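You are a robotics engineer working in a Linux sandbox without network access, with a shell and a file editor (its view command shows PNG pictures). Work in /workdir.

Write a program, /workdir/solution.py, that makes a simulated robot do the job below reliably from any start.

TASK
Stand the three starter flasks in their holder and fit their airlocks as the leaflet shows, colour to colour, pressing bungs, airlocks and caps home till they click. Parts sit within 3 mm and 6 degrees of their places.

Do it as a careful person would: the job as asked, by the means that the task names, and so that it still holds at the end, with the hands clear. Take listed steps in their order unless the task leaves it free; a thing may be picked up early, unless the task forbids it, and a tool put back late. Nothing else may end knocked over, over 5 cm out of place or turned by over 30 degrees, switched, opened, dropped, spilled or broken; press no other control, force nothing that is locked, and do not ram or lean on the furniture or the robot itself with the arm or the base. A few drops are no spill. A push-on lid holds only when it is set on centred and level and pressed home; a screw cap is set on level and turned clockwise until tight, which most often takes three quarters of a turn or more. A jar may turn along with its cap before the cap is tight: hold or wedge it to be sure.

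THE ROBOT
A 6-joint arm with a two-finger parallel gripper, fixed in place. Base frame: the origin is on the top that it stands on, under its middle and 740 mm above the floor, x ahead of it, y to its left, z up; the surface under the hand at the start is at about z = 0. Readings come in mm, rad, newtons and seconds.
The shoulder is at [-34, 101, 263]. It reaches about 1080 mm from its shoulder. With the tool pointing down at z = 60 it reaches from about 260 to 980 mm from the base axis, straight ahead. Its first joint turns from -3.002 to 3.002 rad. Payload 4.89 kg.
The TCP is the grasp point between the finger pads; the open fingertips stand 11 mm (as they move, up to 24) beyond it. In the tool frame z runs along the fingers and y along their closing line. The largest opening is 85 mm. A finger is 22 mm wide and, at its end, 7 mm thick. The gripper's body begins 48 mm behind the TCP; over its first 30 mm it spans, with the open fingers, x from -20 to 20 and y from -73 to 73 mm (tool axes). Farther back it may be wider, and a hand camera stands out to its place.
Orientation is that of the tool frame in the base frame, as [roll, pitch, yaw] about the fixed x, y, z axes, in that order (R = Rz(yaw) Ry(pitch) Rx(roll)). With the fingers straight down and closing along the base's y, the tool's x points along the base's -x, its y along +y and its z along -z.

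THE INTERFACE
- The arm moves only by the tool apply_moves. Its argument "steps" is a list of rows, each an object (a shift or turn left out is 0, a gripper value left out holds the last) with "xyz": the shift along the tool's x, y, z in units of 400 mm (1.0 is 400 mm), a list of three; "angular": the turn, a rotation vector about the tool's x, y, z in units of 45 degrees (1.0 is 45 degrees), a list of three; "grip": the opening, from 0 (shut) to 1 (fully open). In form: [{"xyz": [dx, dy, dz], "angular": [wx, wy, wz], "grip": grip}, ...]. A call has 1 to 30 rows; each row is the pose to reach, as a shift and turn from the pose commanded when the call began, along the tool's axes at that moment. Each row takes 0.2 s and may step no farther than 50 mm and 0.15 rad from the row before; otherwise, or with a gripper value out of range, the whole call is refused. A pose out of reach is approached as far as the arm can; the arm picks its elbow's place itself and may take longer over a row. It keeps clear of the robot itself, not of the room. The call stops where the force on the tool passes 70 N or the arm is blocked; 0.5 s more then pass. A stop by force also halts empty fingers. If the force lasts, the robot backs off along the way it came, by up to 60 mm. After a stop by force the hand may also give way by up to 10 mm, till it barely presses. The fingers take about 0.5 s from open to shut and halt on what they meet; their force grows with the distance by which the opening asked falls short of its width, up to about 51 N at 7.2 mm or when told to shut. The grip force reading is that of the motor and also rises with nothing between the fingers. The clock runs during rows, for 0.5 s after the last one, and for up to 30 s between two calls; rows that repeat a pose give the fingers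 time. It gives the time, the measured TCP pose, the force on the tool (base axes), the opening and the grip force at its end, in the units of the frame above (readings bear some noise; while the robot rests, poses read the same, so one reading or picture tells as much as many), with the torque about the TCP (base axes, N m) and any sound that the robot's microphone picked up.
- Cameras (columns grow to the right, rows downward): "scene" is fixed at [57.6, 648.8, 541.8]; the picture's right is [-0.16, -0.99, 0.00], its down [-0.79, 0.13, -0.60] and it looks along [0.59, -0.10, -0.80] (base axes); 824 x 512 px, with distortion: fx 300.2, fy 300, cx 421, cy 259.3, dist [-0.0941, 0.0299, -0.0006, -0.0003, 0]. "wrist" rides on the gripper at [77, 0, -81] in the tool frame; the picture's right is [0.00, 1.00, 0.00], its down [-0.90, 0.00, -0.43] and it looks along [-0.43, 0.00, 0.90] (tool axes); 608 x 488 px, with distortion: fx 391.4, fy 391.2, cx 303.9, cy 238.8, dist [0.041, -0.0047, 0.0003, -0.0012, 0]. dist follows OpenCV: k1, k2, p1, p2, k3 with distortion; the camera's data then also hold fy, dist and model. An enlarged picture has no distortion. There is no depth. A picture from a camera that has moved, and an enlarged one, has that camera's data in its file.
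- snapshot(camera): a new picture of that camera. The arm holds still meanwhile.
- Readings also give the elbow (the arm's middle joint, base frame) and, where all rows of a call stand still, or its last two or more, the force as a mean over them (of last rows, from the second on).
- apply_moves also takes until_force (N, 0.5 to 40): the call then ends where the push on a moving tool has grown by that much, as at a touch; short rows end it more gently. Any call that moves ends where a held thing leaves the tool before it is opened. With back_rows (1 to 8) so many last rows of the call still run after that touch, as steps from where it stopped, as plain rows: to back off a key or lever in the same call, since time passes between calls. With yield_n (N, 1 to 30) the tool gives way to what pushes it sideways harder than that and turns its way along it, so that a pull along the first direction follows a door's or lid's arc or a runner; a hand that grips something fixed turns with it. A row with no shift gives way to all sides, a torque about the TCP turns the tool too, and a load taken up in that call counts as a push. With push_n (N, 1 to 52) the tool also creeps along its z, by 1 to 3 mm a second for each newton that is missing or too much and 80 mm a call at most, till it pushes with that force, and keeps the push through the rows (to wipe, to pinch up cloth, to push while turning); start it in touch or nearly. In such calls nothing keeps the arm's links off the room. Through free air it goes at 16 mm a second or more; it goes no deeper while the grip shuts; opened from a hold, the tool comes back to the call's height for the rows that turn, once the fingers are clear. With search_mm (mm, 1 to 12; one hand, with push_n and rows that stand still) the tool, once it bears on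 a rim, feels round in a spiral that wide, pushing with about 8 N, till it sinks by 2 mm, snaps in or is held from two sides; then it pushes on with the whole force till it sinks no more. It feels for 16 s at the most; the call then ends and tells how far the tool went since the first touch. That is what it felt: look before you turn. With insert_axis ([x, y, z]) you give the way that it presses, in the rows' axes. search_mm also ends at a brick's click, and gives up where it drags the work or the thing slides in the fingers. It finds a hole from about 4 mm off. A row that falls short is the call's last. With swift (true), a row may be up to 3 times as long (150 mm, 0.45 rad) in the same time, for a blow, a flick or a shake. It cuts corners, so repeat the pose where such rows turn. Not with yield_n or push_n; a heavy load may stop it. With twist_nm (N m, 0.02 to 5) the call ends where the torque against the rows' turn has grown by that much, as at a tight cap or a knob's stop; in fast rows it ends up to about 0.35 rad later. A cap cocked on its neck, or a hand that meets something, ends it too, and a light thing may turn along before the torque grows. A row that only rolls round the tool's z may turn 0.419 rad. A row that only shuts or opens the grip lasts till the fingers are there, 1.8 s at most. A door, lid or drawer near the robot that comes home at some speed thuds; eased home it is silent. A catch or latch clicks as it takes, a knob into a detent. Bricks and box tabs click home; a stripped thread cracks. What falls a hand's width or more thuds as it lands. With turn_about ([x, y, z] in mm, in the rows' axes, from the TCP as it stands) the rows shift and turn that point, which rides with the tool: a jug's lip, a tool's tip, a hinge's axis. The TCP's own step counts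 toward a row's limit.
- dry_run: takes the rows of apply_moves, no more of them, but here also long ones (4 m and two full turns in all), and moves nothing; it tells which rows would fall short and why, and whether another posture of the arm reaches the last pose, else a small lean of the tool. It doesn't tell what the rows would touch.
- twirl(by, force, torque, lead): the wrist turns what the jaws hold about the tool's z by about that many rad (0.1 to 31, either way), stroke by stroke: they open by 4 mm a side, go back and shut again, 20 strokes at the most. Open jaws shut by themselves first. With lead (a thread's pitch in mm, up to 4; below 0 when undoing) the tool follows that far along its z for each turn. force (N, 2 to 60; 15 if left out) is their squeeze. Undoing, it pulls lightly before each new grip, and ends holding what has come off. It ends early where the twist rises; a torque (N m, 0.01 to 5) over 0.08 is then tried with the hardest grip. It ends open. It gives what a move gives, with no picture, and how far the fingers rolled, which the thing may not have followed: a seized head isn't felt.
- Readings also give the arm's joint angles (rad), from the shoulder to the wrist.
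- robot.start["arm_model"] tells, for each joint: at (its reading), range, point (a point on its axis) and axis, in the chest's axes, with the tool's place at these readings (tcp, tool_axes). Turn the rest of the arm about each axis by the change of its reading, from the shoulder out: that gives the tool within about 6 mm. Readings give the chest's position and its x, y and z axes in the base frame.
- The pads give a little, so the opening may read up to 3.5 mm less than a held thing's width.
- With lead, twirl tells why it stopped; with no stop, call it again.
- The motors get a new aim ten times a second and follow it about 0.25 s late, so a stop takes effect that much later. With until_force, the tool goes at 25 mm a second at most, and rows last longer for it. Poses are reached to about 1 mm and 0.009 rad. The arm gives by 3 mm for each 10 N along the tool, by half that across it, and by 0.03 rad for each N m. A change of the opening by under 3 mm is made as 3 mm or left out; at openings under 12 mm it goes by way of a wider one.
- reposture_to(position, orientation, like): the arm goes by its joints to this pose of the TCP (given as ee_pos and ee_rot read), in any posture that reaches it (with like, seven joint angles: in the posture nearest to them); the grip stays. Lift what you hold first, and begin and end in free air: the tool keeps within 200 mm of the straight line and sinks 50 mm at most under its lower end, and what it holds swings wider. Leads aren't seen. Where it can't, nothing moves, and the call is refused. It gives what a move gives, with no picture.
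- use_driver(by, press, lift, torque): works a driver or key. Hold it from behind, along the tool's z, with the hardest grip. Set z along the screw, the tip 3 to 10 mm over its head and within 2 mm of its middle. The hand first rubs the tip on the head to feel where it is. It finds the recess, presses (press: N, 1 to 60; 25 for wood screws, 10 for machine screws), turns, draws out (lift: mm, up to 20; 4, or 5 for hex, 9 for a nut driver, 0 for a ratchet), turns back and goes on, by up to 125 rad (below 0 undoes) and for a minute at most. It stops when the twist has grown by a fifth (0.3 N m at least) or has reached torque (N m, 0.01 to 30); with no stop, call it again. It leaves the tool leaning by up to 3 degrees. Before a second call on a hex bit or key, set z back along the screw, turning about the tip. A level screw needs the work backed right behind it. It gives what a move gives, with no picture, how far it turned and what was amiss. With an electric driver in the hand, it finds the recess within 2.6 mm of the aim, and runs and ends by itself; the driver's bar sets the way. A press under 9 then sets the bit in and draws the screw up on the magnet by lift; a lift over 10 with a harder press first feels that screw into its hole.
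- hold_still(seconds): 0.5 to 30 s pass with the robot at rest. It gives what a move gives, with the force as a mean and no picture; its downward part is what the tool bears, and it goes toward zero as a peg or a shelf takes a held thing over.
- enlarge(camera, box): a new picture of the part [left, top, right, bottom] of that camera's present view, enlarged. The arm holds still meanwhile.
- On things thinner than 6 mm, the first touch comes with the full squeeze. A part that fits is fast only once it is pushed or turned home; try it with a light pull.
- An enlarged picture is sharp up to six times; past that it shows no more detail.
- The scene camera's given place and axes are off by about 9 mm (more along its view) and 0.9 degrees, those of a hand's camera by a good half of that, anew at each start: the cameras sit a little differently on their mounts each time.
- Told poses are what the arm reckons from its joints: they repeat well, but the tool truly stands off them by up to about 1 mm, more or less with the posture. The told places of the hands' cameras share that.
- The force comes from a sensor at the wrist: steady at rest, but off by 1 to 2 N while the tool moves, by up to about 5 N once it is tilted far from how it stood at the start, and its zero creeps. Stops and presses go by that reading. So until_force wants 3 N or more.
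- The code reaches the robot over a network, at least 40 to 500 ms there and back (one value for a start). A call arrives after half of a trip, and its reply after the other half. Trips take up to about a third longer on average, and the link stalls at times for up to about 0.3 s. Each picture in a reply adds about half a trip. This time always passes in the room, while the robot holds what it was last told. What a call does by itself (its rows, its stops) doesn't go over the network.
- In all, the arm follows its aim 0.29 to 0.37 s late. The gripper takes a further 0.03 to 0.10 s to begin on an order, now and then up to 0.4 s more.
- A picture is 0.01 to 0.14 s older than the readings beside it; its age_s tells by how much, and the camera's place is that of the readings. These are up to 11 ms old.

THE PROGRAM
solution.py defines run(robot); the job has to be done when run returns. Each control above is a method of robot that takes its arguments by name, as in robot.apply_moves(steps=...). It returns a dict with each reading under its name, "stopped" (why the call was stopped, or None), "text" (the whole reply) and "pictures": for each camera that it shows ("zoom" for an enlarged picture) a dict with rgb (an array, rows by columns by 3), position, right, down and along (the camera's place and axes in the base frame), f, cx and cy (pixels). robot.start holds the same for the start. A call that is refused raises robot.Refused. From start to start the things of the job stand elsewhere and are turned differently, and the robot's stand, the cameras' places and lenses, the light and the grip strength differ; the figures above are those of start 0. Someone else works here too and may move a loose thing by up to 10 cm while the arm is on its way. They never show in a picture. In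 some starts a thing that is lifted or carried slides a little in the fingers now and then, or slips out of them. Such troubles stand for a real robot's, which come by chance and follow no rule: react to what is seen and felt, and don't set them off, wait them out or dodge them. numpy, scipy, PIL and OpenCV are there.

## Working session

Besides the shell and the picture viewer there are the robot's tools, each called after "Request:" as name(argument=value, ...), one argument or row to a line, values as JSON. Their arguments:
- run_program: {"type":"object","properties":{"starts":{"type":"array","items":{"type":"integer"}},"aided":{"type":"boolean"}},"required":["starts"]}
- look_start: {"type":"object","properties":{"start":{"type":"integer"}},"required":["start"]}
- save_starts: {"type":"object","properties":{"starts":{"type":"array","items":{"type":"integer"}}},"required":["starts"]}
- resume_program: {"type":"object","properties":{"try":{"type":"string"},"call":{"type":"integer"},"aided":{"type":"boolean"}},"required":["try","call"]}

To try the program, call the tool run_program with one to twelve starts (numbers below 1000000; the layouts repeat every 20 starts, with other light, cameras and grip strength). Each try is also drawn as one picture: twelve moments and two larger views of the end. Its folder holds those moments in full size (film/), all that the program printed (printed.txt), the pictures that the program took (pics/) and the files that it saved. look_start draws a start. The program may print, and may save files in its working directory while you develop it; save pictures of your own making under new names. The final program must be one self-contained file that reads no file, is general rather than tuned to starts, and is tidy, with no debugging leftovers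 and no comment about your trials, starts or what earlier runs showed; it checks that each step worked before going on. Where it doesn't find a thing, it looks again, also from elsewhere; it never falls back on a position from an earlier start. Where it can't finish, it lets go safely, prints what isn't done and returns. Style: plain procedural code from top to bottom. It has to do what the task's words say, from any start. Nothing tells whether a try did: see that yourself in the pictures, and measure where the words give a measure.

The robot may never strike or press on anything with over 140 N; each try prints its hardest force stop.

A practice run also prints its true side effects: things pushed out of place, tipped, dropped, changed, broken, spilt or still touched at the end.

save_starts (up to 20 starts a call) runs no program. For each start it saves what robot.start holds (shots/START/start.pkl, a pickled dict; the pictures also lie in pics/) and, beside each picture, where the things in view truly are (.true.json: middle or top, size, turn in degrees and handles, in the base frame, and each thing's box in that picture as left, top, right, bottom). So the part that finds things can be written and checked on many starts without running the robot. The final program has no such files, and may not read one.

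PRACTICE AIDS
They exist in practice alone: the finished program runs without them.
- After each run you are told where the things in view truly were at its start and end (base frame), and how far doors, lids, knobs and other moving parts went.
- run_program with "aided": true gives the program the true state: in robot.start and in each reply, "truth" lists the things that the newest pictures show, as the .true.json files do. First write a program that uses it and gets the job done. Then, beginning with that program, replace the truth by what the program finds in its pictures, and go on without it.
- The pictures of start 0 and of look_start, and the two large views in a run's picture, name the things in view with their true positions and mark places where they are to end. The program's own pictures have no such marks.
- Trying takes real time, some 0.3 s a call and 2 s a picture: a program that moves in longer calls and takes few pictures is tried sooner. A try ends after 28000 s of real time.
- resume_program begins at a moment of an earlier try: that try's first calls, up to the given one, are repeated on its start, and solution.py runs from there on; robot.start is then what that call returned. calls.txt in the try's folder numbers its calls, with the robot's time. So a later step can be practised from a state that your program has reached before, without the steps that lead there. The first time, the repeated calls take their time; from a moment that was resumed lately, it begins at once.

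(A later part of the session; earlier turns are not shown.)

Request:
run_program(
  starts=[2044,2045,2046,2047,2048,2049,2050,2051,2052,2053],
)

```text
start 2044: the program ran to its end; ended at 621 s after 348 calls; force stops 0; side effects: none; picture: runs/121_start2044/film.png
truly, at the start (base frame, mm): red taped flask middle [1006.0, -309.0, 70.0], turned -111.0 degrees; white airlock bell middle [372.0, -313.0, 21.0], turned -36.0 degrees; yellow taped flask middle [838.0, -378.0, 70.0], turned -21.0 degrees; white airlock bell middle [405.0, -500.0, 21.0], turned 10.0 degrees; blue taped flask middle [1009.0, -155.0, 70.0], turned -78.0 degrees; white airlock bell middle [573.0, -280.0, 21.0], turned -109.0 degrees; red bung middle [526.0, -82.0, 16.0], turned 104.0 degrees; red banded airlock middle [471.0, -206.0, 17.0], turned 95.0 degrees; red dust cap middle [479.0, -286.0, 6.0], turned 59.0 degrees; yellow bung middle [733.0, -380.0, 16.0], turned -132.0 degrees; yellow banded airlock middle [659.0, -248.0, 25.0], turned -127.0 degrees; yellow dust cap middle [635.0, -88.0, 6.0], turned 29.0 degrees; blue bung middle [724.0, -70.0, 16.0], turned -85.0 degrees; blue banded airlock middle [448.0, -367.0, 17.0], turned -107.0 degrees; blue dust cap middle [391.0, -573.0, 6.0], turned 86.0 degrees; airlock stand middle [455.0, -422.0, 18.0], turned -180.0 degrees
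truly, at the end (base frame, mm): red taped flask middle [869.0, -255.0, 76.0], turned -166.0 degrees; white airlock bell middle [652.0, -256.0, 185.0], turned -4.0 degrees; yellow taped flask middle [757.0, -259.0, 78.0], turned -31.0 degrees; white airlock bell middle [870.0, -255.0, 185.0], turned 51.0 degrees; blue taped flask middle [652.0, -257.0, 76.0], turned 167.0 degrees; white airlock bell middle [750.0, -266.0, 187.0], turned -130.0 degrees; red bung middle [869.0, -255.0, 142.0], turned 105.0 degrees; red banded airlock middle [869.0, -255.0, 177.0], turned 115.0 degrees; red dust cap middle [869.0, -255.0, 221.0], turned 81.0 degrees; yellow bung middle [753.0, -263.0, 144.0], turned -120.0 degrees; yellow banded airlock middle [751.0, -265.0, 179.0], turned 129.0 degrees; yellow dust cap middle [749.0, -268.0, 223.0], turned 22.0 degrees; blue bung middle [652.0, -257.0, 142.0], turned -99.0 degrees; blue banded airlock middle [652.0, -257.0, 177.0], turned -99.0 degrees; blue dust cap middle [652.0, -257.0, 221.0], turned 116.0 degrees
blue airlock: the fingers did not take it
All three flasks stand in the holder with their airlocks fitted.
The yellow flask leans by 4.5 degrees in its pocket; its middle is 5.9 mm off its place.

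start 2045: the program ran to its end; ended at 527 s after 316 calls; force stops 0; side effects: none; picture: runs/121_start2045/film.png
truly, at the start (base frame, mm): red taped flask middle [297.0, 402.0, 70.0], turned -56.0 degrees; white airlock bell middle [-8.0, 566.0, 21.0], turned -46.0 degrees; yellow taped flask middle [118.0, 262.0, 70.0], turned -157.0 degrees; white airlock bell middle [65.0, 748.0, 21.0], turned 70.0 degrees; blue taped flask middle [-8.0, 421.0, 70.0], turned 117.0 degrees; white airlock bell middle [302.0, 834.0, 21.0], turned -63.0 degrees; red bung middle [29.0, 681.0, 16.0], turned -51.0 degrees; red banded airlock middle [-194.0, 830.0, 17.0], turned 83.0 degrees; red dust cap middle [82.0, 860.0, 6.0], turned 173.0 degrees; yellow bung middle [186.0, 769.0, 16.0], turned 157.0 degrees; yellow banded airlock middle [-87.0, 781.0, 17.0], turned -169.0 degrees; yellow dust cap middle [-49.0, 683.0, 6.0], turned 126.0 degrees; blue bung middle [223.0, 917.0, 16.0], turned 133.0 degrees; blue banded airlock middle [123.0, 881.0, 17.0], turned -139.0 degrees; blue dust cap middle [276.0, 711.0, 6.0], turned 80.0 degrees
truly, at the end (base frame, mm): red taped flask middle [145.0, 432.0, 76.0], turned -37.0 degrees; white airlock bell middle [145.0, 432.0, 185.0], turned -77.0 degrees; yellow taped flask middle [142.0, 544.0, 78.0], turned 104.0 degrees; white airlock bell middle [137.0, 551.0, 187.0], turned 55.0 degrees; blue taped flask middle [143.0, 648.0, 76.0], turned 100.0 degrees; white airlock bell middle [144.0, 648.0, 185.0], turned -62.0 degrees; red bung middle [145.0, 432.0, 142.0], turned -72.0 degrees; red banded airlock middle [145.0, 432.0, 177.0], turned 36.0 degrees; red dust cap middle [145.0, 432.0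, 221.0], turned -179.0 degrees; yellow bung middle [139.0, 548.0, 144.0], turned 158.0 degrees; yellow banded airlock middle [138.0, 550.0, 179.0], turned -11.0 degrees; yellow dust cap middle [136.0, 553.0, 223.0], turned 103.0 degrees; blue bung middle [143.0, 648.0, 142.0], turned 74.0 degrees; blue banded airlock middle [143.0, 648.0, 177.0], turned 4.0 degrees; blue dust cap middle [143.0, 648.0, 221.0], turned 87.0 degrees; airlock leaflet middle [-195.0, 521.0, 133.0], turned 90.0 degrees
All three flasks stand in the holder with their airlocks fitted.
The yellow flask leans by 4.6 degrees in its pocket; its middle is 4.7 mm off its place.

start 2046: the program ran to its end; ended at 530 s after 334 calls; force stops 0; side effects: none; picture: runs/121_start2046/film.png
truly, at the start (base frame, mm): red taped flask middle [333.0, 206.0, 70.0], turned 11.0 degrees; white airlock bell middle [-22.0, 423.0, 21.0], turned -48.0 degrees; yellow taped flask middle [24.0, 334.0, 70.0], turned 62.0 degrees; white airlock bell middle [192.0, 873.0, 21.0], turned 149.0 degrees; blue taped flask middle [287.0, 358.0, 70.0], turned -100.0 degrees; white airlock bell middle [35.0, 720.0, 21.0], turned 130.0 degrees; red bung middle [204.0, 798.0, 16.0], turned -149.0 degrees; red banded airlock middle [125.0, 655.0, 26.0], turned -53.0 degrees; red dust cap middle [293.0, 503.0, 6.0], turned -152.0 degrees; yellow bung middle [327.0, 653.0, 16.0], turned 158.0 degrees; yellow banded airlock middle [30.0, 650.0, 17.0], turned 78.0 degrees; yellow dust cap middle [7.0, 558.0, 6.0], turned 113.0 degrees; blue bung middle [90.0, 796.0, 16.0], turned 156.0 degrees; blue banded airlock middle [-49.0, 657.0, 17.0], turned -154.0 degrees; blue dust cap middle [-98.0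, 870.0, 6.0], turned 167.0 degrees; airlock leaflet middle [-193.0, 525.0, 133.0], turned 90.0 degrees
truly, at the end (base frame, mm): red taped flask middle [144.0, 432.0, 76.0], turned 54.0 degrees; white airlock bell middle [145.0, 432.0, 185.0], turned -77.0 degrees; yellow taped flask middle [141.0, 544.0, 78.0], turned 104.0 degrees; white airlock bell middle [144.0, 647.0, 185.0], turned 146.0 degrees; blue taped flask middle [143.0, 647.0, 76.0], turned -59.0 degrees; white airlock bell middle [135.0, 550.0, 187.0], turned 81.0 degrees; red bung middle [144.0, 432.0, 142.0], turned -154.0 degrees; red banded airlock middle [144.0, 432.0, 177.0], turned 15.0 degrees; red dust cap middle [144.0, 432.0, 221.0], turned -145.0 degrees; yellow bung middle [138.0, 547.0, 144.0], turned 173.0 degrees; yellow banded airlock middle [136.0, 549.0, 179.0], turned -135.0 degrees; yellow dust cap middle [134.0, 552.0, 223.0], turned 121.0 degrees; blue bung middle [143.0, 647.0, 142.0], turned 150.0 degrees; blue banded airlock middle [143.0, 647.0, 177.0], turned -17.0 degrees; blue dust cap middle [143.0, 647.0, 221.0], turned 144.0 degrees
All three flasks stand in the holder with their airlocks fitted.
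The yellow flask leans by 4.6 degrees in its pocket; its middle is 4.8 mm off its place.

start 2047: the program ran to its end; ended at 522 s after 330 calls; force stops 0; side effects: none; picture: runs/121_start2047/film.png
truly, at the start (base frame, mm): red taped flask middle [281.0, 426.0, 70.0], turned 117.0 degrees; white airlock bell middle [317.0, 689.0, 21.0], turned -64.0 degrees; yellow taped flask middle [107.0, 292.0, 70.0], turned 91.0 degrees; white airlock bell middle [211.0, 817.0, 21.0], turned -80.0 degrees; blue taped flask middle [-5.0, 458.0, 70.0], turned 36.0 degrees; white airlock bell middle [-199.0, 721.0, 21.0], turned 72.0 degrees; red bung middle [230.0, 573.0, 17.0], turned -34.0 degrees; red banded airlock middle [292.0, 773.0, 17.0], turned 173.0 degrees; red dust cap middle [-3.0, 696.0, 6.0], turned 165.0 degrees; yellow bung middle [25.0, 980.0, 16.0], turned -142.0 degrees; yellow banded airlock middle [-118.0, 904.0, 17.0], turned 152.0 degrees; yellow dust cap middle [109.0, 761.0, 6.0], turned -109.0 degrees; blue bung middle [95.0, 886.0, 16.0], turned 71.0 degrees; blue banded airlock middle [18.0, 599.0, 17.0], turned -93.0 degrees; blue dust cap middle [116.0, 964.0, 6.0], turned -55.0 degrees; airlock leaflet middle [-182.0, 436.0, 133.0], turned 90.0 degrees
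truly, at the end (base frame, mm): red taped flask middle [143.0, 432.0, 76.0], turned 129.0 degrees; white airlock bell middle [142.0, 648.0, 185.0], turned -53.0 degrees; yellow taped flask middle [142.0, 544.0, 78.0], turned 14.0 degrees; white airlock bell middle [143.0, 432.0, 185.0], turned -90.0 degrees; blue taped flask middle [143.0, 648.0, 76.0], turned 32.0 degrees; white airlock bell middle [136.0, 550.0, 187.0], turned 81.0 degrees; red bung middle [143.0, 432.0, 142.0], turned -5.0 degrees; red banded airlock middle [143.0, 432.0, 177.0], turned -35.0 degrees; red dust cap middle [143.0, 432.0, 221.0], turned 149.0 degrees; yellow bung middle [139.0, 548.0, 144.0], turned -78.0 degrees; yellow banded airlock middle [137.0, 550.0, 179.0], turned 16.0 degrees; yellow dust cap middle [135.0, 553.0, 223.0], turned -124.0 degrees; blue bung middle [143.0, 648.0, 142.0], turned 66.0 degrees; blue banded airlock middle [143.0, 648.0, 177.0], turned 165.0 degrees; blue dust cap middle [143.0, 648.0, 221.0], turned 20.0 degrees
All three flasks stand in the holder with their airlocks fitted.
The yellow flask leans by 4.5 degrees in its pocket; its middle is 4.1 mm off its place.

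start 2048: the program ran to its end; ended at 574 s after 335 calls; force stops 0; side effects: none; picture: runs/121_start2048/film.png
truly, at the start (base frame, mm): red taped flask middle [379.0, 250.0, 70.0], turned 128.0 degrees; white airlock bell middle [457.0, 625.0, 21.0], turned -138.0 degrees; yellow taped flask middle [366.0, 503.0, 70.0], turned -70.0 degrees; white airlock bell middle [252.0, 796.0, 21.0], turned -71.0 degrees; blue taped flask middle [161.0, 291.0, 70.0], turned 110.0 degrees; white airlock bell middle [155.0, 526.0, 21.0], turned -86.0 degrees; red bung middle [138.0, 661.0, 16.0], turned 129.0 degrees; red banded airlock middle [-11.0, 883.0, 17.0], turned 166.0 degrees; red dust cap middle [60.0, 650.0, 6.0], turned 88.0 degrees; yellow bung middle [467.0, 899.0, 16.0], turned 46.0 degrees; yellow banded airlock middle [160.0, 779.0, 17.0], turned 161.0 degrees; yellow dust cap middle [411.0, 824.0, 6.0], turned -69.0 degrees; blue bung middle [82.0, 495.0, 16.0], turned -35.0 degrees; blue banded airlock middle [420.0, 728.0, 17.0], turned -93.0 degrees; blue dust cap middle [374.0, 642.0, 6.0], turned 82.0 degrees
truly, at the end (base frame, mm): red taped flask middle [242.0, 432.0, 76.0], turned 155.0 degrees; white airlock bell middle [243.0, 650.0, 185.0], turned -118.0 degrees; yellow taped flask middle [240.0, 544.0, 78.0], turned -53.0 degrees; white airlock bell middle [233.0, 551.0, 187.0], turned -68.0 degrees; blue taped flask middle [241.0, 649.0, 76.0], turned 33.0 degrees; white airlock bell middle [242.0, 433.0, 185.0], turned -146.0 degrees; red bung middle [242.0, 432.0, 142.0], turned 107.0 degrees; red banded airlock middle [242.0, 432.0, 177.0], turned 37.0 degrees; red dust cap middle [242.0, 432.0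, 221.0], turned 50.0 degrees; yellow bung middle [236.0, 547.0, 144.0], turned 128.0 degrees; yellow banded airlock middle [234.0, 549.0, 179.0], turned -23.0 degrees; yellow dust cap middle [232.0, 552.0, 223.0], turned -68.0 degrees; blue bung middle [241.0, 649.0, 142.0], turned -43.0 degrees; blue banded airlock middle [241.0, 649.0, 177.0], turned 5.0 degrees; blue dust cap middle [241.0, 649.0, 221.0], turned 90.0 degrees
All three flasks stand in the holder with their airlocks fitted.
The yellow flask leans by 4.5 degrees in its pocket; its middle is 4.5 mm off its place.

start 2049: the program ran to its end; ended at 640 s after 362 calls; force stops 0; side effects: none; picture: runs/121_start2049/film.png
truly, at the start (base frame, mm): red taped flask middle [904.0, -85.0, 70.0], turned -175.0 degrees; white airlock bell middle [525.0, -476.0, 21.0], turned -167.0 degrees; yellow taped flask middle [1037.0, -117.0, 70.0], turned 100.0 degrees; white airlock bell middle [748.0, -169.0, 21.0], turned -38.0 degrees; blue taped flask middle [1069.0, -354.0, 70.0], turned -149.0 degrees; white airlock bell middle [501.0, -253.0, 21.0], turned -67.0 degrees; red bung middle [653.0, -303.0, 16.0], turned 33.0 degrees; red banded airlock middle [484.0, -562.0, 17.0], turned -3.0 degrees; red dust cap middle [665.0, -598.0, 6.0], turned -126.0 degrees; yellow bung middle [699.0, -95.0, 16.0], turned 103.0 degrees; yellow banded airlock middle [717.0, -383.0, 17.0], turned -153.0 degrees; yellow dust cap middle [847.0, -357.0, 6.0], turned 3.0 degrees; blue bung middle [552.0, -53.0, 16.0], turned -100.0 degrees; blue banded airlock middle [924.0, -418.0, 17.0], turned 167.0 degrees; blue dust cap middle [555.0, -344.0, 6.0], turned 172.0 degrees
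truly, at the end (base frame, mm): red taped flask middle [968.0, -255.0, 76.0], turned -95.0 degrees; white airlock bell middle [969.0, -254.0, 185.0], turned 137.0 degrees; yellow taped flask middle [856.0, -259.0, 78.0], turned 14.0 degrees; white airlock bell middle [752.0, -257.0, 185.0], turned -54.0 degrees; blue taped flask middle [752.0, -257.0, 76.0], turned -54.0 degrees; white airlock bell middle [850.0, -265.0, 187.0], turned -72.0 degrees; red bung middle [968.0, -255.0, 142.0], turned -71.0 degrees; red banded airlock middle [968.0, -255.0, 177.0], turned 125.0 degrees; red dust cap middle [968.0, -255.0, 221.0], turned -119.0 degrees; yellow bung middle [853.0, -262.0, 144.0], turned 92.0 degrees; yellow banded airlock middle [851.0, -264.0, 179.0], turned 115.0 degrees; yellow dust cap middle [848.0, -266.0, 223.0], turned 26.0 degrees; blue bung middle [752.0, -257.0, 142.0], turned -121.0 degrees; blue banded airlock middle [752.0, -257.0, 177.0], turned 128.0 degrees; blue dust cap middle [752.0, -257.0, 221.0], turned -173.0 degrees
blue bung: the fingers did not take it
All three flasks stand in the holder with their airlocks fitted.
The yellow flask leans by 4.3 degrees in its pocket; its middle is 4.3 mm off its place.

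start 2050: the program ran to its end; ended at 534 s after 327 calls; force stops 0; side effects: none; picture: runs/121_start2050/film.png
truly, at the start (base frame, mm): red taped flask middle [304.0, 443.0, 70.0], turned 93.0 degrees; white airlock bell middle [-56.0, 524.0, 21.0], turned 15.0 degrees; yellow taped flask middle [12.0, 327.0, 70.0], turned -66.0 degrees; white airlock bell middle [258.0, 526.0, 21.0], turned 175.0 degrees; blue taped flask middle [134.0, 177.0, 70.0], turned -128.0 degrees; white airlock bell middle [202.0, 786.0, 21.0], turned 157.0 degrees; red bung middle [105.0, 769.0, 16.0], turned -169.0 degrees; red banded airlock middle [-27.0, 973.0, 17.0], turned 84.0 degrees; red dust cap middle [-21.0, 625.0, 6.0], turned -84.0 degrees; yellow bung middle [313.0, 661.0, 16.0], turned -79.0 degrees; yellow banded airlock middle [2.0, 537.0, 17.0], turned -3.0 degrees; yellow dust cap middle [408.0, 827.0, 6.0], turned -82.0 degrees; blue bung middle [64.0, 659.0, 16.0], turned 140.0 degrees; blue banded airlock middle [308.0, 764.0, 17.0], turned -62.0 degrees; blue dust cap middle [234.0, 907.0, 6.0], turned 92.0 degrees
truly, at the end (base frame, mm): red taped flask middle [144.0, 431.0, 76.0], turned 104.0 degrees; white airlock bell middle [143.0, 431.0, 185.0], turned -9.0 degrees; yellow taped flask middle [142.0, 544.0, 78.0], turned -166.0 degrees; white airlock bell middle [143.0, 648.0, 185.0], turned -178.0 degrees; blue taped flask middle [143.0, 648.0, 76.0], turned -56.0 degrees; white airlock bell middle [137.0, 551.0, 187.0], turned 151.0 degrees; red bung middle [144.0, 431.0, 142.0], turned 177.0 degrees; red banded airlock middle [144.0, 431.0, 177.0], turned -8.0 degrees; red dust cap middle [144.0, 431.0,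 221.0], turned -129.0 degrees; yellow bung middle [139.0, 548.0, 144.0], turned -74.0 degrees; yellow banded airlock middle [138.0, 551.0, 179.0], turned 8.0 degrees; yellow dust cap middle [136.0, 553.0, 223.0], turned -75.0 degrees; blue bung middle [143.0, 648.0, 142.0], turned 131.0 degrees; blue banded airlock middle [143.0, 648.0, 177.0], turned 14.0 degrees; blue dust cap middle [143.0, 648.0, 221.0], turned 145.0 degrees
All three flasks stand in the holder with their airlocks fitted.
The yellow flask leans by 4.5 degrees in its pocket; its middle is 4.7 mm off its place.

start 2051: the program ran to its end; ended at 579 s after 373 calls; force stops 0; side effects: none; picture: runs/121_start2051/film.png
truly, at the start (base frame, mm): red taped flask middle [346.0, 290.0, 70.0], turned 133.0 degrees; white airlock bell middle [424.0, 857.0, 21.0], turned -48.0 degrees; yellow taped flask middle [209.0, 281.0, 70.0], turned -107.0 degrees; white airlock bell middle [358.0, 523.0, 21.0], turned 24.0 degrees; blue taped flask middle [91.0, 414.0, 70.0], turned -64.0 degrees; white airlock bell middle [147.0, 758.0, 21.0], turned 144.0 degrees; red bung middle [275.0, 769.0, 16.0], turned 56.0 degrees; red banded airlock middle [299.0, 847.0, 17.0], turned 89.0 degrees; red dust cap middle [491.0, 767.0, 6.0], turned -154.0 degrees; yellow bung middle [128.0, 697.0, 16.0], turned -120.0 degrees; yellow banded airlock middle [242.0, 538.0, 26.0], turned -23.0 degrees; yellow dust cap middle [194.0, 846.0, 6.0], turned -81.0 degrees; blue bung middle [263.0, 942.0, 16.0], turned 147.0 degrees; blue banded airlock middle [167.0, 626.0, 24.0], turned 104.0 degrees; blue dust cap middle [407.0, 655.0, 6.0], turned -141.0 degrees; airlock leaflet middle [-86.0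, 542.0, 133.0], turned 88.0 degrees
truly, at the end (base frame, mm): red taped flask middle [243.0, 432.0, 76.0], turned 153.0 degrees; white airlock bell middle [244.0, 648.0, 185.0], turned 13.0 degrees; yellow taped flask middle [241.0, 543.0, 78.0], turned -144.0 degrees; white airlock bell middle [234.0, 550.0, 187.0], turned 46.0 degrees; blue taped flask middle [243.0, 648.0, 76.0], turned -97.0 degrees; white airlock bell middle [241.0, 432.0, 185.0], turned 140.0 degrees; red bung middle [243.0, 432.0, 142.0], turned 40.0 degrees; red banded airlock middle [243.0, 432.0, 177.0], turned 33.0 degrees; red dust cap middle [243.0, 432.0, 221.0], turned -153.0 degrees; yellow bung middle [237.0, 547.0, 144.0], turned -135.0 degrees; yellow banded airlock middle [235.0, 549.0, 179.0], turned 171.0 degrees; yellow dust cap middle [233.0, 551.0, 223.0], turned -57.0 degrees; blue bung middle [243.0, 648.0, 142.0], turned -134.0 degrees; blue banded airlock middle [243.0, 648.0, 177.0], turned 2.0 degrees; blue dust cap middle [243.0, 648.0, 221.0], turned -133.0 degrees
All three flasks stand in the holder with their airlocks fitted.
The yellow flask leans by 4.4 degrees in its pocket; its middle is 4.8 mm off its place.

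start 2052: the program ran to its end; ended at 591 s after 329 calls; force stops 0; side effects: none; picture: runs/121_start2052/film.png
truly, at the start (base frame, mm): red taped flask middle [379.0, -129.0, 70.0], turned -18.0 degrees; white airlock bell middle [247.0, -755.0, 21.0], turned 67.0 degrees; yellow taped flask middle [390.0, -364.0, 70.0], turned -9.0 degrees; white airlock bell middle [556.0, -692.0, 21.0], turned 112.0 degrees; blue taped flask middle [109.0, -275.0, 70.0], turned 77.0 degrees; white airlock bell middle [361.0, -470.0, 21.0], turned 0.0 degrees; red bung middle [501.0, -645.0, 16.0], turned 103.0 degrees; red banded airlock middle [215.0, -704.0, 17.0], turned -89.0 degrees; red dust cap middle [374.0, -264.0, 6.0], turned -159.0 degrees; yellow bung middle [218.0, -599.0, 16.0], turned -172.0 degrees; yellow banded airlock middle [415.0, -496.0, 17.0], turned -34.0 degrees; yellow dust cap middle [298.0, -605.0, 6.0], turned -103.0 degrees; blue bung middle [94.0, -720.0, 16.0], turned 92.0 degrees; blue banded airlock middle [328.0, -710.0, 17.0], turned -108.0 degrees; blue dust cap middle [113.0, -420.0, 6.0], turned 2.0 degrees
truly, at the end (base frame, mm): red taped flask middle [258.0, -232.0, 76.0], turned -45.0 degrees; white airlock bell middle [257.0, -448.0, 185.0], turned 79.0 degrees; yellow taped flask middle [259.0, -344.0, 78.0], turned -31.0 degrees; white airlock bell middle [264.0, -350.0, 187.0], turned 110.0 degrees; blue taped flask middle [258.0, -448.0, 76.0], turned 101.0 degrees; white airlock bell middle [257.0, -232.0, 185.0], turned -11.0 degrees; red bung middle [258.0, -232.0, 142.0], turned 54.0 degrees; red banded airlock middle [258.0, -232.0, 177.0], turned -22.0 degrees; red dust cap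 middle [258.0, -232.0, 221.0], turned -159.0 degrees; yellow bung middle [262.0, -348.0, 144.0], turned -163.0 degrees; yellow banded airlock middle [263.0, -350.0, 179.0], turned -154.0 degrees; yellow dust cap middle [265.0, -353.0, 223.0], turned -148.0 degrees; blue bung middle [258.0, -448.0, 142.0], turned 108.0 degrees; blue banded airlock middle [258.0, -448.0, 177.0], turned -112.0 degrees; blue dust cap middle [258.0, -448.0, 221.0], turned 32.0 degrees; airlock leaflet middle [592.0, -291.0, 133.0], turned -88.0 degrees
red bung: the fingers did not take it
All three flasks stand in the holder with their airlocks fitted.
The yellow flask leans by 4.5 degrees in its pocket; its middle is 4.4 mm off its place.

start 2053: the program ran to its end; ended at 554 s after 340 calls; force stops 0; side effects: none; picture: runs/121_start2053/film.png
truly, at the start (base frame, mm): red taped flask middle [454.0, -373.0, 70.0], turned 126.0 degrees; white airlock bell middle [853.0, -164.0, 21.0], turned 16.0 degrees; yellow taped flask middle [347.0, -58.0, 70.0], turned 53.0 degrees; white airlock bell middle [583.0, -59.0, 21.0], turned -167.0 degrees; blue taped flask middle [249.0, -245.0, 70.0], turned -23.0 degrees; white airlock bell middle [861.0, -274.0, 21.0], turned 100.0 degrees; red bung middle [680.0, -389.0, 16.0], turned 139.0 degrees; red banded airlock middle [658.0, -45.0, 17.0], turned -41.0 degrees; red dust cap middle [663.0, -299.0, 6.0], turned -72.0 degrees; yellow bung middle [824.0, -409.0, 16.0], turned 103.0 degrees; yellow banded airlock middle [691.0, -133.0, 17.0], turned 74.0 degrees; yellow dust cap middle [779.0, -340.0, 6.0], turned 35.0 degrees; blue bung middle [728.0, -211.0, 16.0], turned -170.0 degrees; blue banded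 airlock middle [806.0, -90.0, 17.0], turned 172.0 degrees; blue dust cap middle [841.0, 59.0, 6.0], turned -59.0 degrees; airlock leaflet middle [487.0, 129.0, 133.0], turned -4.0 degrees
truly, at the end (base frame, mm): red taped flask middle [382.0, -193.0, 76.0], turned 131.0 degrees; white airlock bell middle [502.0, -189.0, 187.0], turned 7.0 degrees; yellow taped flask middle [494.0, -192.0, 78.0], turned -31.0 degrees; white airlock bell middle [382.0, -193.0, 185.0], turned 90.0 degrees; blue taped flask middle [599.0, -193.0, 76.0], turned 54.0 degrees; white airlock bell middle [599.0, -194.0, 185.0], turned 86.0 degrees; red bung middle [382.0, -193.0, 142.0], turned -166.0 degrees; red banded airlock middle [382.0, -193.0, 177.0], turned -141.0 degrees; red dust cap middle [382.0, -193.0, 221.0], turned -43.0 degrees; yellow bung middle [499.0, -190.0, 144.0], turned 99.0 degrees; yellow banded airlock middle [501.0, -189.0, 179.0], turned -102.0 degrees; yellow dust cap middle [504.0, -187.0, 223.0], turned 37.0 degrees; blue bung middle [599.0, -193.0, 142.0], turned -177.0 degrees; blue banded airlock middle [599.0, -193.0, 177.0], turned -139.0 degrees; blue dust cap middle [599.0, -193.0, 221.0], turned -43.0 degrees
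yellow cap: it did not go in
All three flasks stand in the holder with their airlocks fitted.
The yellow flask leans by 4.5 degrees in its pocket; its middle is 4.6 mm off its place.
```

Request:
run_program(
  starts=[2054,2055,2056,2057,2058,2059,2060,2061,2062,2063],
)

```text
start 2054: the program ran to its end; ended at 676 s after 348 calls; force stops 0; side effects: none; picture: runs/122_start2054/film.png
truly, at the start (base frame, mm): red taped flask middle [280.0, 293.0, 70.0], turned -144.0 degrees; white airlock bell middle [39.0, 632.0, 21.0], turned -114.0 degrees; yellow taped flask middle [10.0, 472.0, 70.0], turned 58.0 degrees; white airlock bell middle [17.0, 562.0, 21.0], turned -154.0 degrees; blue taped flask middle [126.0, 236.0, 70.0], turned 70.0 degrees; white airlock bell middle [279.0, 775.0, 21.0], turned -34.0 degrees; red bung middle [75.0, 934.0, 16.0], turned -167.0 degrees; red banded airlock middle [164.0, 646.0, 25.0], turned -125.0 degrees; red dust cap middle [111.0, 787.0, 6.0], turned 4.0 degrees; yellow bung middle [191.0, 808.0, 16.0], turned -64.0 degrees; yellow banded airlock middle [324.0, 659.0, 17.0], turned 38.0 degrees; yellow dust cap middle [-148.0, 853.0, 6.0], turned 8.0 degrees; blue bung middle [163.0, 914.0, 16.0], turned -62.0 degrees; blue banded airlock middle [32.0, 766.0, 17.0], turned -172.0 degrees; blue dust cap middle [375.0, 812.0, 6.0], turned -44.0 degrees; airlock leaflet middle [-179.0, 493.0, 133.0], turned 95.0 degrees
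truly, at the end (base frame, mm): red taped flask middle [143.0, 432.0, 76.0], turned -116.0 degrees; white airlock bell middle [136.0, 551.0, 187.0], turned -113.0 degrees; yellow taped flask middle [141.0, 544.0, 79.0], turned 58.0 degrees; white airlock bell middle [143.0, 433.0, 185.0], turned 180.0 degrees; blue taped flask middle [143.0, 648.0, 76.0], turned 148.0 degrees; white airlock bell middle [143.0, 649.0, 185.0], turned -32.0 degrees; red bung middle [143.0, 432.0, 142.0], turned 103.0 degrees; red banded airlock middle [143.0, 432.0, 177.0], turned -82.0 degrees; red dust cap middle [143.0, 432.0, 221.0], turned -12.0 degrees; yellow bung middle [138.0, 548.0, 144.0], turned -64.0 degrees; yellow banded airlock middle [137.0, 550.0, 179.0], turned -13.0 degrees; yellow dust cap middle [135.0, 553.0, 223.0], turned -14.0 degrees; blue bung middle [143.0, 648.0, 142.0], turned -2.0 degrees; blue banded airlock middle [143.0, 648.0, 177.0], turned -39.0 degrees; blue dust cap middle [143.0, 648.0, 221.0], turned -29.0 degrees
All three flasks stand in the holder with their airlocks fitted.
The yellow flask leans by 4.5 degrees in its pocket; its middle is 5.3 mm off its place.

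start 2055: the program ran to its end; ended at 756 s after 404 calls; force stops 0; side effects: none; picture: runs/122_start2055/film.png
truly, at the start (base frame, mm): red taped flask middle [447.0, 385.0, 70.0], turned -64.0 degrees; white airlock bell middle [138.0, 962.0, 21.0], turned 99.0 degrees; yellow taped flask middle [118.0, 437.0, 70.0], turned 105.0 degrees; white airlock bell middle [333.0, 545.0, 21.0], turned -144.0 degrees; blue taped flask middle [267.0, 169.0, 70.0], turned 116.0 degrees; white airlock bell middle [105.0, 707.0, 21.0], turned -54.0 degrees; red bung middle [185.0, 845.0, 16.0], turned -90.0 degrees; red banded airlock middle [-33.0, 869.0, 17.0], turned -174.0 degrees; red dust cap middle [109.0, 623.0, 6.0], turned -146.0 degrees; yellow bung middle [318.0, 917.0, 16.0], turned 63.0 degrees; yellow banded airlock middle [231.0, 630.0, 25.0], turned 110.0 degrees; yellow dust cap middle [164.0, 778.0, 6.0], turned -161.0 degrees; blue bung middle [124.0, 539.0, 16.0], turned 143.0 degrees; blue banded airlock middle [352.0, 779.0, 17.0], turned 113.0 degrees; blue dust cap middle [446.0, 836.0, 6.0], turned -22.0 degrees
truly, at the end (base frame, mm): red taped flask middle [245.0, 432.0, 76.0], turned -45.0 degrees; white airlock bell middle [235.0, 551.0, 187.0], turned 179.0 degrees; yellow taped flask middle [241.0, 543.0, 78.0], turned 104.0 degrees; white airlock bell middle [243.0, 647.0, 185.0], turned -132.0 degrees; blue taped flask middle [243.0, 648.0, 76.0], turned -144.0 degrees; white airlock bell middle [246.0, 432.0, 185.0], turned -61.0 degrees; red bung middle [245.0, 432.0, 142.0], turned -114.0 degrees; red banded airlock middle [245.0, 432.0, 177.0], turned 31.0 degrees; red dust cap middle [245.0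, 432.0, 221.0], turned 178.0 degrees; yellow bung middle [237.0, 547.0, 144.0], turned 100.0 degrees; yellow banded airlock middle [235.0, 549.0, 179.0], turned -5.0 degrees; yellow dust cap middle [233.0, 551.0, 223.0], turned -154.0 degrees; blue bung middle [243.0, 648.0, 142.0], turned 133.0 degrees; blue banded airlock middle [243.0, 648.0, 177.0], turned -10.0 degrees; blue dust cap middle [243.0, 648.0, 221.0], turned 23.0 degrees
All three flasks stand in the holder with their airlocks fitted.
The yellow flask leans by 4.6 degrees in its pocket; its middle is 4.7 mm off its place.

start 2056: the program ran to its end; ended at 539 s after 350 calls; force stops 0; side effects: none; picture: runs/122_start2056/film.png
truly, at the start (base frame, mm): red taped flask middle [373.0, 252.0, 70.0], turned -106.0 degrees; white airlock bell middle [109.0, 917.0, 21.0], turned 95.0 degrees; yellow taped flask middle [49.0, 553.0, 70.0], turned 83.0 degrees; white airlock bell middle [16.0, 691.0, 21.0], turned -10.0 degrees; blue taped flask middle [52.0, 396.0, 70.0], turned -71.0 degrees; white airlock bell middle [262.0, 860.0, 21.0], turned -73.0 degrees; red bung middle [71.0, 651.0, 16.0], turned 25.0 degrees; red banded airlock middle [114.0, 837.0, 17.0], turned -87.0 degrees; red dust cap middle [310.0, 620.0, 6.0], turned 147.0 degrees; yellow bung middle [132.0, 778.0, 16.0], turned -10.0 degrees; yellow banded airlock middle [70.0, 717.0, 17.0], turned 92.0 degrees; yellow dust cap middle [297.0, 743.0, 6.0], turned -147.0 degrees; blue bung middle [410.0, 943.0, 16.0], turned -180.0 degrees; blue banded airlock middle [237.0, 807.0, 17.0], turned 125.0 degrees; blue dust cap middle [103.0, 873.0, 6.0], turned -86.0 degrees
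truly, at the end (base frame, mm): red taped flask middle [194.0, 431.0, 76.0], turned -72.0 degrees; white airlock bell middle [194.0, 431.0, 185.0], turned 159.0 degrees; yellow taped flask middle [191.0, 543.0, 78.0], turned 81.0 degrees; white airlock bell middle [185.0, 551.0, 187.0], turned -31.0 degrees; blue taped flask middle [193.0, 648.0, 76.0], turned -55.0 degrees; white airlock bell middle [192.0, 647.0, 185.0], turned -68.0 degrees; red bung middle [194.0, 431.0, 142.0], turned 1.0 degrees; red banded airlock middle [194.0, 431.0, 177.0], turned 56.0 degrees; red dust cap middle [194.0, 431.0, 221.0], turned 178.0 degrees; yellow bung middle [187.0, 547.0, 144.0], turned -15.0 degrees; yellow banded airlock middle [185.0, 549.0, 179.0], turned 2.0 degrees; yellow dust cap middle [183.0, 551.0, 223.0], turned -162.0 degrees; blue bung middle [193.0, 648.0, 142.0], turned -48.0 degrees; blue banded airlock middle [193.0, 648.0, 177.0], turned 172.0 degrees; blue dust cap middle [193.0, 648.0, 221.0], turned -145.0 degrees; airlock leaflet middle [-144.0, 507.0, 133.0], turned 92.0 degrees
All three flasks stand in the holder with their airlocks fitted.
The yellow flask leans by 4.6 degrees in its pocket; its middle is 4.6 mm off its place.

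start 2057: the program ran to its end; ended at 759 s after 387 calls; force stops 0; side effects: none; picture: runs/122_start2057/film.png
truly, at the start (base frame, mm): red taped flask middle [-6.0, 394.0, 70.0], turned 9.0 degrees; white airlock bell middle [337.0, 773.0, 21.0], turned -2.0 degrees; yellow taped flask middle [129.0, 314.0, 70.0], turned 72.0 degrees; white airlock bell middle [174.0, 932.0, 21.0], turned -174.0 degrees; blue taped flask middle [-34.0, 225.0, 70.0], turned 94.0 degrees; white airlock bell middle [229.0, 754.0, 21.0], turned 131.0 degrees; red bung middle [169.0, 875.0, 16.0], turned 176.0 degrees; red banded airlock middle [58.0, 655.0, 17.0], turned 155.0 degrees; red dust cap middle [-22.0, 587.0, 6.0], turned -170.0 degrees; yellow bung middle [121.0, 803.0, 16.0], turned -29.0 degrees; yellow banded airlock middle [-41.0, 717.0, 17.0], turned 71.0 degrees; yellow dust cap middle [385.0, 655.0, 6.0], turned 56.0 degrees; blue bung middle [232.0, 452.0, 16.0], turned -45.0 degrees; blue banded airlock middle [-11.0, 496.0, 17.0], turned -22.0 degrees; blue dust cap middle [-200.0, 897.0, 6.0], turned 19.0 degrees; airlock leaflet middle [-191.0, 540.0, 133.0], turned 90.0 degrees
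truly, at the end (base frame, mm): red taped flask middle [143.0, 432.0, 76.0], turned -8.0 degrees; white airlock bell middle [144.0, 433.0, 185.0], turned -15.0 degrees; yellow taped flask middle [142.0, 544.0, 78.0], turned 14.0 degrees; white airlock bell middle [174.0, 932.0, 21.0], turned -174.0 degrees; blue taped flask middle [20.0, 288.0, 71.0], turned 52.0 degrees; white airlock bell middle [139.0, 553.0, 187.0], turned 132.0 degrees; red bung middle [143.0, 432.0, 142.0], turned 154.0 degrees; red banded airlock middle [143.0, 432.0, 177.0], turned 11.0 degrees; red dust cap middle [143.0, 432.0, 221.0], turned 168.0 degrees; yellow bung middle [140.0, 549.0, 144.0], turned -36.0 degrees; yellow banded airlock middle [139.0, 551.0, 179.0], turned 6.0 degrees; yellow dust cap middle [137.0, 555.0, 223.0], turned 78.0 degrees; blue bung middle [232.0, 452.0, 16.0], turned -45.0 degrees; blue banded airlock middle [-11.0, 496.0, 17.0], turned -22.0 degrees; blue dust cap middle [-200.0, 897.0, 6.0], turned 19.0 degrees
blue flask: the arm was stopped on its way (stopped in row 1: the held thing left the tool; the commanded pose is now the measured one)
blue flask: it was not found
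blue flask: it was not found
blue flask: it was not found
blue flask: it was not found
blue flask: it was not found
blue flask: it was not found
blue flask: it was not found
Not done: blue flask, blue bung, blue airlock, blue bell, blue cap
The yellow flask leans by 4.7 degrees in its pocket; its middle is 4.0 mm off its place.

start 2058: the program ran to its end; ended at 573 s after 318 calls; force stops 0; side effects: none; picture: runs/122_start2058/film.png
truly, at the start (base frame, mm): red taped flask middle [298.0, 501.0, 70.0], turned -26.0 degrees; white airlock bell middle [148.0, 751.0, 21.0], turned -94.0 degrees; yellow taped flask middle [-9.0, 361.0, 70.0], turned 6.0 degrees; white airlock bell middle [184.0, 855.0, 21.0], turned -180.0 degrees; blue taped flask middle [134.0, 172.0, 70.0], turned 64.0 degrees; white airlock bell middle [-24.0, 537.0, 21.0], turned -44.0 degrees; red bung middle [46.0, 877.0, 16.0], turned -12.0 degrees; red banded airlock middle [-164.0, 730.0, 17.0], turned 119.0 degrees; red dust cap middle [273.0, 667.0, 6.0], turned 1.0 degrees; yellow bung middle [200.0, 796.0, 16.0], turned -7.0 degrees; yellow banded airlock middle [-35.0, 832.0, 55.0], turned 95.0 degrees; yellow dust cap middle [-11.0, 606.0, 6.0], turned -39.0 degrees; blue bung middle [19.0, 474.0, 16.0], turned 95.0 degrees; blue banded airlock middle [363.0, 725.0, 17.0], turned 17.0 degrees; blue dust cap middle [276.0, 823.0, 6.0], turned -136.0 degrees
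truly, at the end (base frame, mm): red taped flask middle [143.0, 382.0, 76.0], turned -21.0 degrees; white airlock bell middle [137.0, 500.0, 187.0], turned -96.0 degrees; yellow taped flask middle [142.0, 494.0, 78.0], turned -9.0 degrees; white airlock bell middle [142.0, 598.0, 185.0], turned 161.0 degrees; blue taped flask middle [143.0, 598.0, 76.0], turned -32.0 degrees; white airlock bell middle [144.0, 383.0, 185.0], turned -19.0 degrees; red bung middle [143.0, 382.0, 142.0], turned -34.0 degrees; red banded airlock middle [143.0, 382.0, 177.0], turned 164.0 degrees; red dust cap middle [143.0, 382.0, 221.0], turned -43.0 degrees; yellow bung middle [139.0, 499.0, 144.0], turned -6.0 degrees; yellow banded airlock middle [138.0, 501.0, 179.0], turned 73.0 degrees; yellow dust cap middle [136.0, 504.0, 223.0], turned -46.0 degrees; blue bung middle [143.0, 598.0, 142.0], turned 88.0 degrees; blue banded airlock middle [143.0, 598.0, 177.0], turned 28.0 degrees; blue dust cap middle [143.0, 598.0, 221.0], turned -123.0 degrees
blue cap: the fingers did not take it
All three flasks stand in the holder with their airlocks fitted.
The yellow flask leans by 4.5 degrees in its pocket; its middle is 5.7 mm off its place.

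start 2059: the program ran to its end; ended at 639 s after 373 calls; force stops 0; side effects: none; picture: runs/122_start2059/film.png
truly, at the start (base frame, mm): red taped flask middle [184.0, 307.0, 70.0], turned -8.0 degrees; white airlock bell middle [147.0, 768.0, 21.0], turned -46.0 degrees; yellow taped flask middle [361.0, 371.0, 70.0], turned -40.0 degrees; white airlock bell middle [16.0, 680.0, 21.0], turned -5.0 degrees; blue taped flask middle [56.0, 205.0, 70.0], turned 127.0 degrees; white airlock bell middle [243.0, 776.0, 21.0], turned 59.0 degrees; red bung middle [434.0, 830.0, 16.0], turned 86.0 degrees; red banded airlock middle [263.0, 933.0, 17.0], turned -27.0 degrees; red dust cap middle [381.0, 551.0, 6.0], turned 50.0 degrees; yellow bung middle [328.0, 829.0, 16.0], turned -52.0 degrees; yellow banded airlock middle [107.0, 470.0, 23.0], turned 167.0 degrees; yellow dust cap middle [411.0, 710.0, 6.0], turned 67.0 degrees; blue bung middle [122.0, 925.0, 16.0], turned 131.0 degrees; blue banded airlock middle [204.0, 668.0, 25.0], turned 5.0 degrees; blue dust cap middle [-154.0, 739.0, 6.0], turned -42.0 degrees; airlock leaflet middle [-129.0, 464.0, 133.0], turned 90.0 degrees
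truly, at the end (base frame, mm): red taped flask middle [193.0, 432.0, 76.0], turned -26.0 degrees; white airlock bell middle [193.0, 648.0, 185.0], turned -48.0 degrees; yellow taped flask middle [191.0, 543.0, 78.0], turned -121.0 degrees; white airlock bell middle [193.0, 432.0, 185.0], turned -25.0 degrees; blue taped flask middle [193.0, 648.0, 76.0], turned 30.0 degrees; white airlock bell middle [186.0, 548.0, 187.0], turned 46.0 degrees; red bung middle [193.0, 432.0, 142.0], turned 13.0 degrees; red banded airlock middle [193.0, 432.0, 177.0], turned -40.0 degrees; red dust cap middle [193.0, 432.0, 221.0], turned 59.0 degrees; yellow bung middle [187.0, 547.0, 144.0], turned -39.0 degrees; yellow banded airlock middle [185.0, 549.0, 179.0], turned -23.0 degrees; yellow dust cap middle [183.0, 551.0, 223.0], turned 74.0 degrees; blue bung middle [193.0, 648.0, 142.0], turned 62.0 degrees; blue banded airlock middle [193.0, 648.0, 177.0], turned -152.0 degrees; blue dust cap middle [193.0, 648.0, 221.0], turned -34.0 degrees
yellow flask: the arm was stopped on its way (stopped in row 4: the held thing left the tool; the commanded pose is now the measured one)
All three flasks stand in the holder with their airlocks fitted.
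The yellow flask leans by 4.5 degrees in its pocket; its middle is 4.9 mm off its place.

start 2060: the program ran to its end; ended at 557 s after 335 calls; force stops 0; side effects: none; picture: runs/122_start2060/film.png
truly, at the start (base frame, mm): red taped flask middle [358.0, 443.0, 70.0], turned -66.0 degrees; white airlock bell middle [355.0, 734.0, 21.0], turned -94.0 degrees; yellow taped flask middle [48.0, 234.0, 70.0], turned -85.0 degrees; white airlock bell middle [190.0, 725.0, 21.0], turned 113.0 degrees; blue taped flask middle [355.0, 239.0, 70.0], turned -109.0 degrees; white airlock bell middle [253.0, 834.0, 21.0], turned 175.0 degrees; red bung middle [307.0, 884.0, 16.0], turned -151.0 degrees; red banded airlock middle [29.0, 585.0, 17.0], turned -156.0 degrees; red dust cap middle [117.0, 710.0, 6.0], turned 88.0 degrees; yellow bung middle [126.0, 875.0, 16.0], turned -176.0 degrees; yellow banded airlock middle [68.0, 433.0, 17.0], turned -171.0 degrees; yellow dust cap middle [182.0, 780.0, 6.0], turned -75.0 degrees; blue bung middle [91.0, 615.0, 16.0], turned -131.0 degrees; blue banded airlock middle [197.0, 611.0, 25.0], turned -57.0 degrees; blue dust cap middle [193.0, 851.0, 6.0], turned 75.0 degrees; airlock stand middle [28.0, 795.0, 18.0], turned 90.0 degrees
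truly, at the end (base frame, mm): red taped flask middle [194.0, 381.0, 76.0], turned -62.0 degrees; white airlock bell middle [194.0, 599.0, 185.0], turned -87.0 degrees; yellow taped flask middle [75.0, 529.0, 41.0], turned -94.0 degrees; white airlock bell middle [194.0, 381.0, 185.0], turned 95.0 degrees; blue taped flask middle [193.0, 598.0, 76.0], turned -57.0 degrees; white airlock bell middle [253.0, 834.0, 21.0], turned 175.0 degrees; red bung middle [194.0, 381.0, 142.0], turned -67.0 degrees; red banded airlock middle [194.0, 381.0, 177.0], turned 160.0 degrees; red dust cap middle [194.0, 381.0, 221.0], turned 116.0 degrees; yellow bung middle [126.0, 875.0, 16.0], turned -176.0 degrees; yellow banded airlock middle [43.0, 579.0, 17.0], turned 67.0 degrees; yellow dust cap middle [182.0, 780.0, 6.0], turned -75.0 degrees; blue bung middle [193.0, 598.0, 142.0], turned -136.0 degrees; blue banded airlock middle [193.0, 598.0, 177.0], turned -55.0 degrees; blue dust cap middle [193.0, 598.0, 221.0], turned 64.0 degrees
yellow flask: the arm was stopped on its way (stopped in row 5: the held thing left the tool; the commanded pose is now the measured one)
yellow flask: the fingers met something
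yellow flask: the fingers did not take it
yellow flask: the fingers did not take it
yellow flask: the fingers did not take it
yellow flask: the fingers did not take it
Not done: yellow flask, yellow bung, yellow airlock, yellow bell, yellow cap

start 2061: the program ran to its end; ended at 653 s after 323 calls; force stops 0; side effects: none; picture: runs/122_start2061/film.png
truly, at the start (base frame, mm): red taped flask middle [1093.0, -148.0, 70.0], turned -129.0 degrees; white airlock bell middle [798.0, -151.0, 21.0], turned -102.0 degrees; yellow taped flask middle [945.0, -374.0, 70.0], turned -95.0 degrees; white airlock bell middle [573.0, -144.0, 21.0], turned -166.0 degrees; blue taped flask middle [771.0, -21.0, 70.0], turned 78.0 degrees; white airlock bell middle [709.0, -391.0, 21.0], turned 94.0 degrees; red bung middle [398.0, -164.0, 16.0], turned -30.0 degrees; red banded airlock middle [497.0, -213.0, 17.0], turned 162.0 degrees; red dust cap middle [397.0, -265.0, 6.0], turned 17.0 degrees; yellow bung middle [648.0, -366.0, 16.0], turned -7.0 degrees; yellow banded airlock middle [805.0, -349.0, 22.0], turned -48.0 degrees; yellow dust cap middle [654.0, -120.0, 6.0], turned 107.0 degrees; blue bung middle [547.0, -526.0, 16.0], turned -122.0 degrees; blue banded airlock middle [521.0, -318.0, 17.0], turned 95.0 degrees; blue dust cap middle [407.0, -347.0, 6.0], turned 23.0 degrees
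truly, at the end (base frame, mm): red taped flask middle [867.0, -257.0, 76.0], turned -87.0 degrees; white airlock bell middle [652.0, -258.0, 185.0], turned -113.0 degrees; yellow taped flask middle [756.0, -259.0, 79.0], turned 38.0 degrees; white airlock bell middle [749.0, -265.0, 187.0], turned -166.0 degrees; blue taped flask middle [652.0, -257.0, 76.0], turned 49.0 degrees; white airlock bell middle [867.0, -258.0, 185.0], turned 118.0 degrees; red bung middle [867.0, -257.0, 142.0], turned -7.0 degrees; red banded airlock middle [867.0, -257.0, 177.0], turned 107.0 degrees; red dust cap middle [867.0, -257.0, 221.0], turned 35.0 degrees; yellow bung middle [752.0, -262.0, 144.0], turned 0.0 degrees; yellow banded airlock middle [750.0, -264.0, 179.0], turned 89.0 degrees; yellow dust cap middle [748.0, -267.0, 223.0], turned 100.0 degrees; blue bung middle [652.0, -257.0, 142.0], turned -109.0 degrees; blue banded airlock middle [652.0, -257.0, 177.0], turned 136.0 degrees; blue dust cap middle [652.0, -257.0, 221.0], turned 53.0 degrees
blue bung: it slipped from the fingers
All three flasks stand in the holder with their airlocks fitted.
The yellow flask leans by 4.8 degrees in its pocket; its middle is 5.1 mm off its place.

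start 2062: the program ran to its end; ended at 838 s after 423 calls; force stops 0; side effects: none; picture: runs/122_start2062/film.png
truly, at the start (base frame, mm): red taped flask middle [479.0, -273.0, 70.0], turned -174.0 degrees; white airlock bell middle [843.0, -72.0, 21.0], turned -59.0 degrees; yellow taped flask middle [281.0, -335.0, 70.0], turned 48.0 degrees; white airlock bell middle [486.0, 51.0, 21.0], turned 51.0 degrees; blue taped flask middle [125.0, -193.0, 71.0], turned 178.0 degrees; white airlock bell middle [743.0, -227.0, 21.0], turned 36.0 degrees; red bung middle [576.0, -8.0, 16.0], turned -129.0 degrees; red banded airlock middle [725.0, -70.0, 17.0], turned 72.0 degrees; red dust cap middle [812.0, -300.0, 6.0], turned 62.0 degrees; yellow bung middle [723.0, -140.0, 16.0], turned -32.0 degrees; yellow banded airlock middle [363.0, -172.0, 35.0], turned 76.0 degrees; yellow dust cap middle [723.0, 105.0, 6.0], turned -17.0 degrees; blue bung middle [612.0, -312.0, 16.0], turned -106.0 degrees; blue banded airlock middle [476.0, -24.0, 17.0], turned -6.0 degrees; blue dust cap middle [828.0, -217.0, 6.0], turned -151.0 degrees; airlock leaflet middle [429.0, 198.0, 133.0], turned -1.0 degrees
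truly, at the end (base frame, mm): red taped flask middle [332.0, -144.0, 76.0], turned 175.0 degrees; white airlock bell middle [449.0, -135.0, 187.0], turned -67.0 degrees; yellow taped flask middle [443.0, -141.0, 78.0], turned 81.0 degrees; white airlock bell middle [333.0, -145.0, 185.0], turned 67.0 degrees; blue taped flask middle [125.0, -193.0, 71.0], turned 178.0 degrees; white airlock bell middle [743.0, -227.0, 21.0], turned 36.0 degrees; red bung middle [332.0, -144.0, 142.0], turned 33.0 degrees; red banded airlock middle [332.0, -144.0, 177.0], turned -57.0 degrees; red dust cap middle [332.0, -144.0, 221.0], turned -169.0 degrees; yellow bung middle [447.0, -137.0, 144.0], turned -48.0 degrees; yellow banded airlock middle [449.0, -135.0, 179.0], turned -23.0 degrees; yellow dust cap middle [451.0, -132.0, 223.0], turned -77.0 degrees; blue bung middle [612.0, -312.0, 16.0], turned -106.0 degrees; blue banded airlock middle [476.0, -24.0, 17.0], turned -6.0 degrees; blue dust cap middle [828.0, -217.0, 6.0], turned -151.0 degrees
blue flask: it was not found
blue flask: it was not found
blue flask: it was not found
blue flask: it was not found
blue flask: it was not found
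blue flask: it was not found
blue flask: it was not found
blue flask: it was not found
blue flask: it was not found
blue flask: it was not found
Not done: blue flask, blue bung, blue airlock, blue bell, blue cap
The yellow flask leans by 4.4 degrees in its pocket; its middle is 4.9 mm off its place.

start 2063: the program ran to its end; ended at 722 s after 428 calls; force stops 0; side effects: none; picture: runs/122_start2063/film.png
truly, at the start (base frame, mm): red taped flask middle [322.0, 475.0, 70.0], turned -90.0 degrees; white airlock bell middle [324.0, 753.0, 21.0], turned 43.0 degrees; yellow taped flask middle [42.0, 406.0, 70.0], turned 128.0 degrees; white airlock bell middle [95.0, 698.0, 21.0], turned 109.0 degrees; blue taped flask middle [75.0, 220.0, 70.0], turned -52.0 degrees; white airlock bell middle [342.0, 707.0, 21.0], turned -31.0 degrees; red bung middle [134.0, 807.0, 16.0], turned -111.0 degrees; red banded airlock middle [-160.0, 856.0, 17.0], turned 125.0 degrees; red dust cap middle [84.0, 532.0, 6.0], turned 19.0 degrees; yellow bung middle [237.0, 810.0, 16.0], turned 20.0 degrees; yellow banded airlock middle [-12.0, 569.0, 17.0], turned 172.0 degrees; yellow dust cap middle [368.0, 625.0, 6.0], turned 26.0 degrees; blue bung middle [149.0, 720.0, 16.0], turned -104.0 degrees; blue banded airlock middle [193.0, 609.0, 25.0], turned -94.0 degrees; blue dust cap middle [110.0, 879.0, 6.0], turned 166.0 degrees
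truly, at the end (base frame, mm): red taped flask middle [194.0, 383.0, 76.0], turned -85.0 degrees; white airlock bell middle [187.0, 502.0, 187.0], turned 38.0 degrees; yellow taped flask middle [192.0, 494.0, 78.0], turned 127.0 degrees; white airlock bell middle [95.0, 698.0, 21.0], turned 109.0 degrees; blue taped flask middle [193.0, 597.0, 76.0], turned -150.0 degrees; white airlock bell middle [192.0, 598.0, 185.0], turned -28.0 degrees; red bung middle [194.0, 383.0, 142.0], turned -135.0 degrees; red banded airlock middle [364.0, 456.0, 17.0], turned 114.0 degrees; red dust cap middle [84.0, 532.0, 6.0], turned 19.0 degrees; yellow bung middle [190.0, 499.0, 144.0], turned 17.0 degrees; yellow banded airlock middle [188.0, 501.0, 179.0], turned -38.0 degrees; yellow dust cap middle [187.0, 504.0, 223.0], turned 33.0 degrees; blue bung middle [193.0, 597.0, 142.0], turned -111.0 degrees; blue banded airlock middle [193.0, 597.0, 177.0], turned 17.0 degrees; blue dust cap middle [193.0, 597.0, 221.0], turned 159.0 degrees
blue bung: the fingers did not take it
red airlock: it did not click
red airlock: it did not click
red airlock: it did not click
red airlock: it did not click
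red airlock: it did not click
red airlock: it did not click
red airlock: it did not click
red airlock: it did not click
red airlock: it did not click
red airlock: it did not click
Not done: red airlock, red bell, red cap
The yellow flask leans by 4.5 degrees in its pocket; its middle is 4.9 mm off its place.
```

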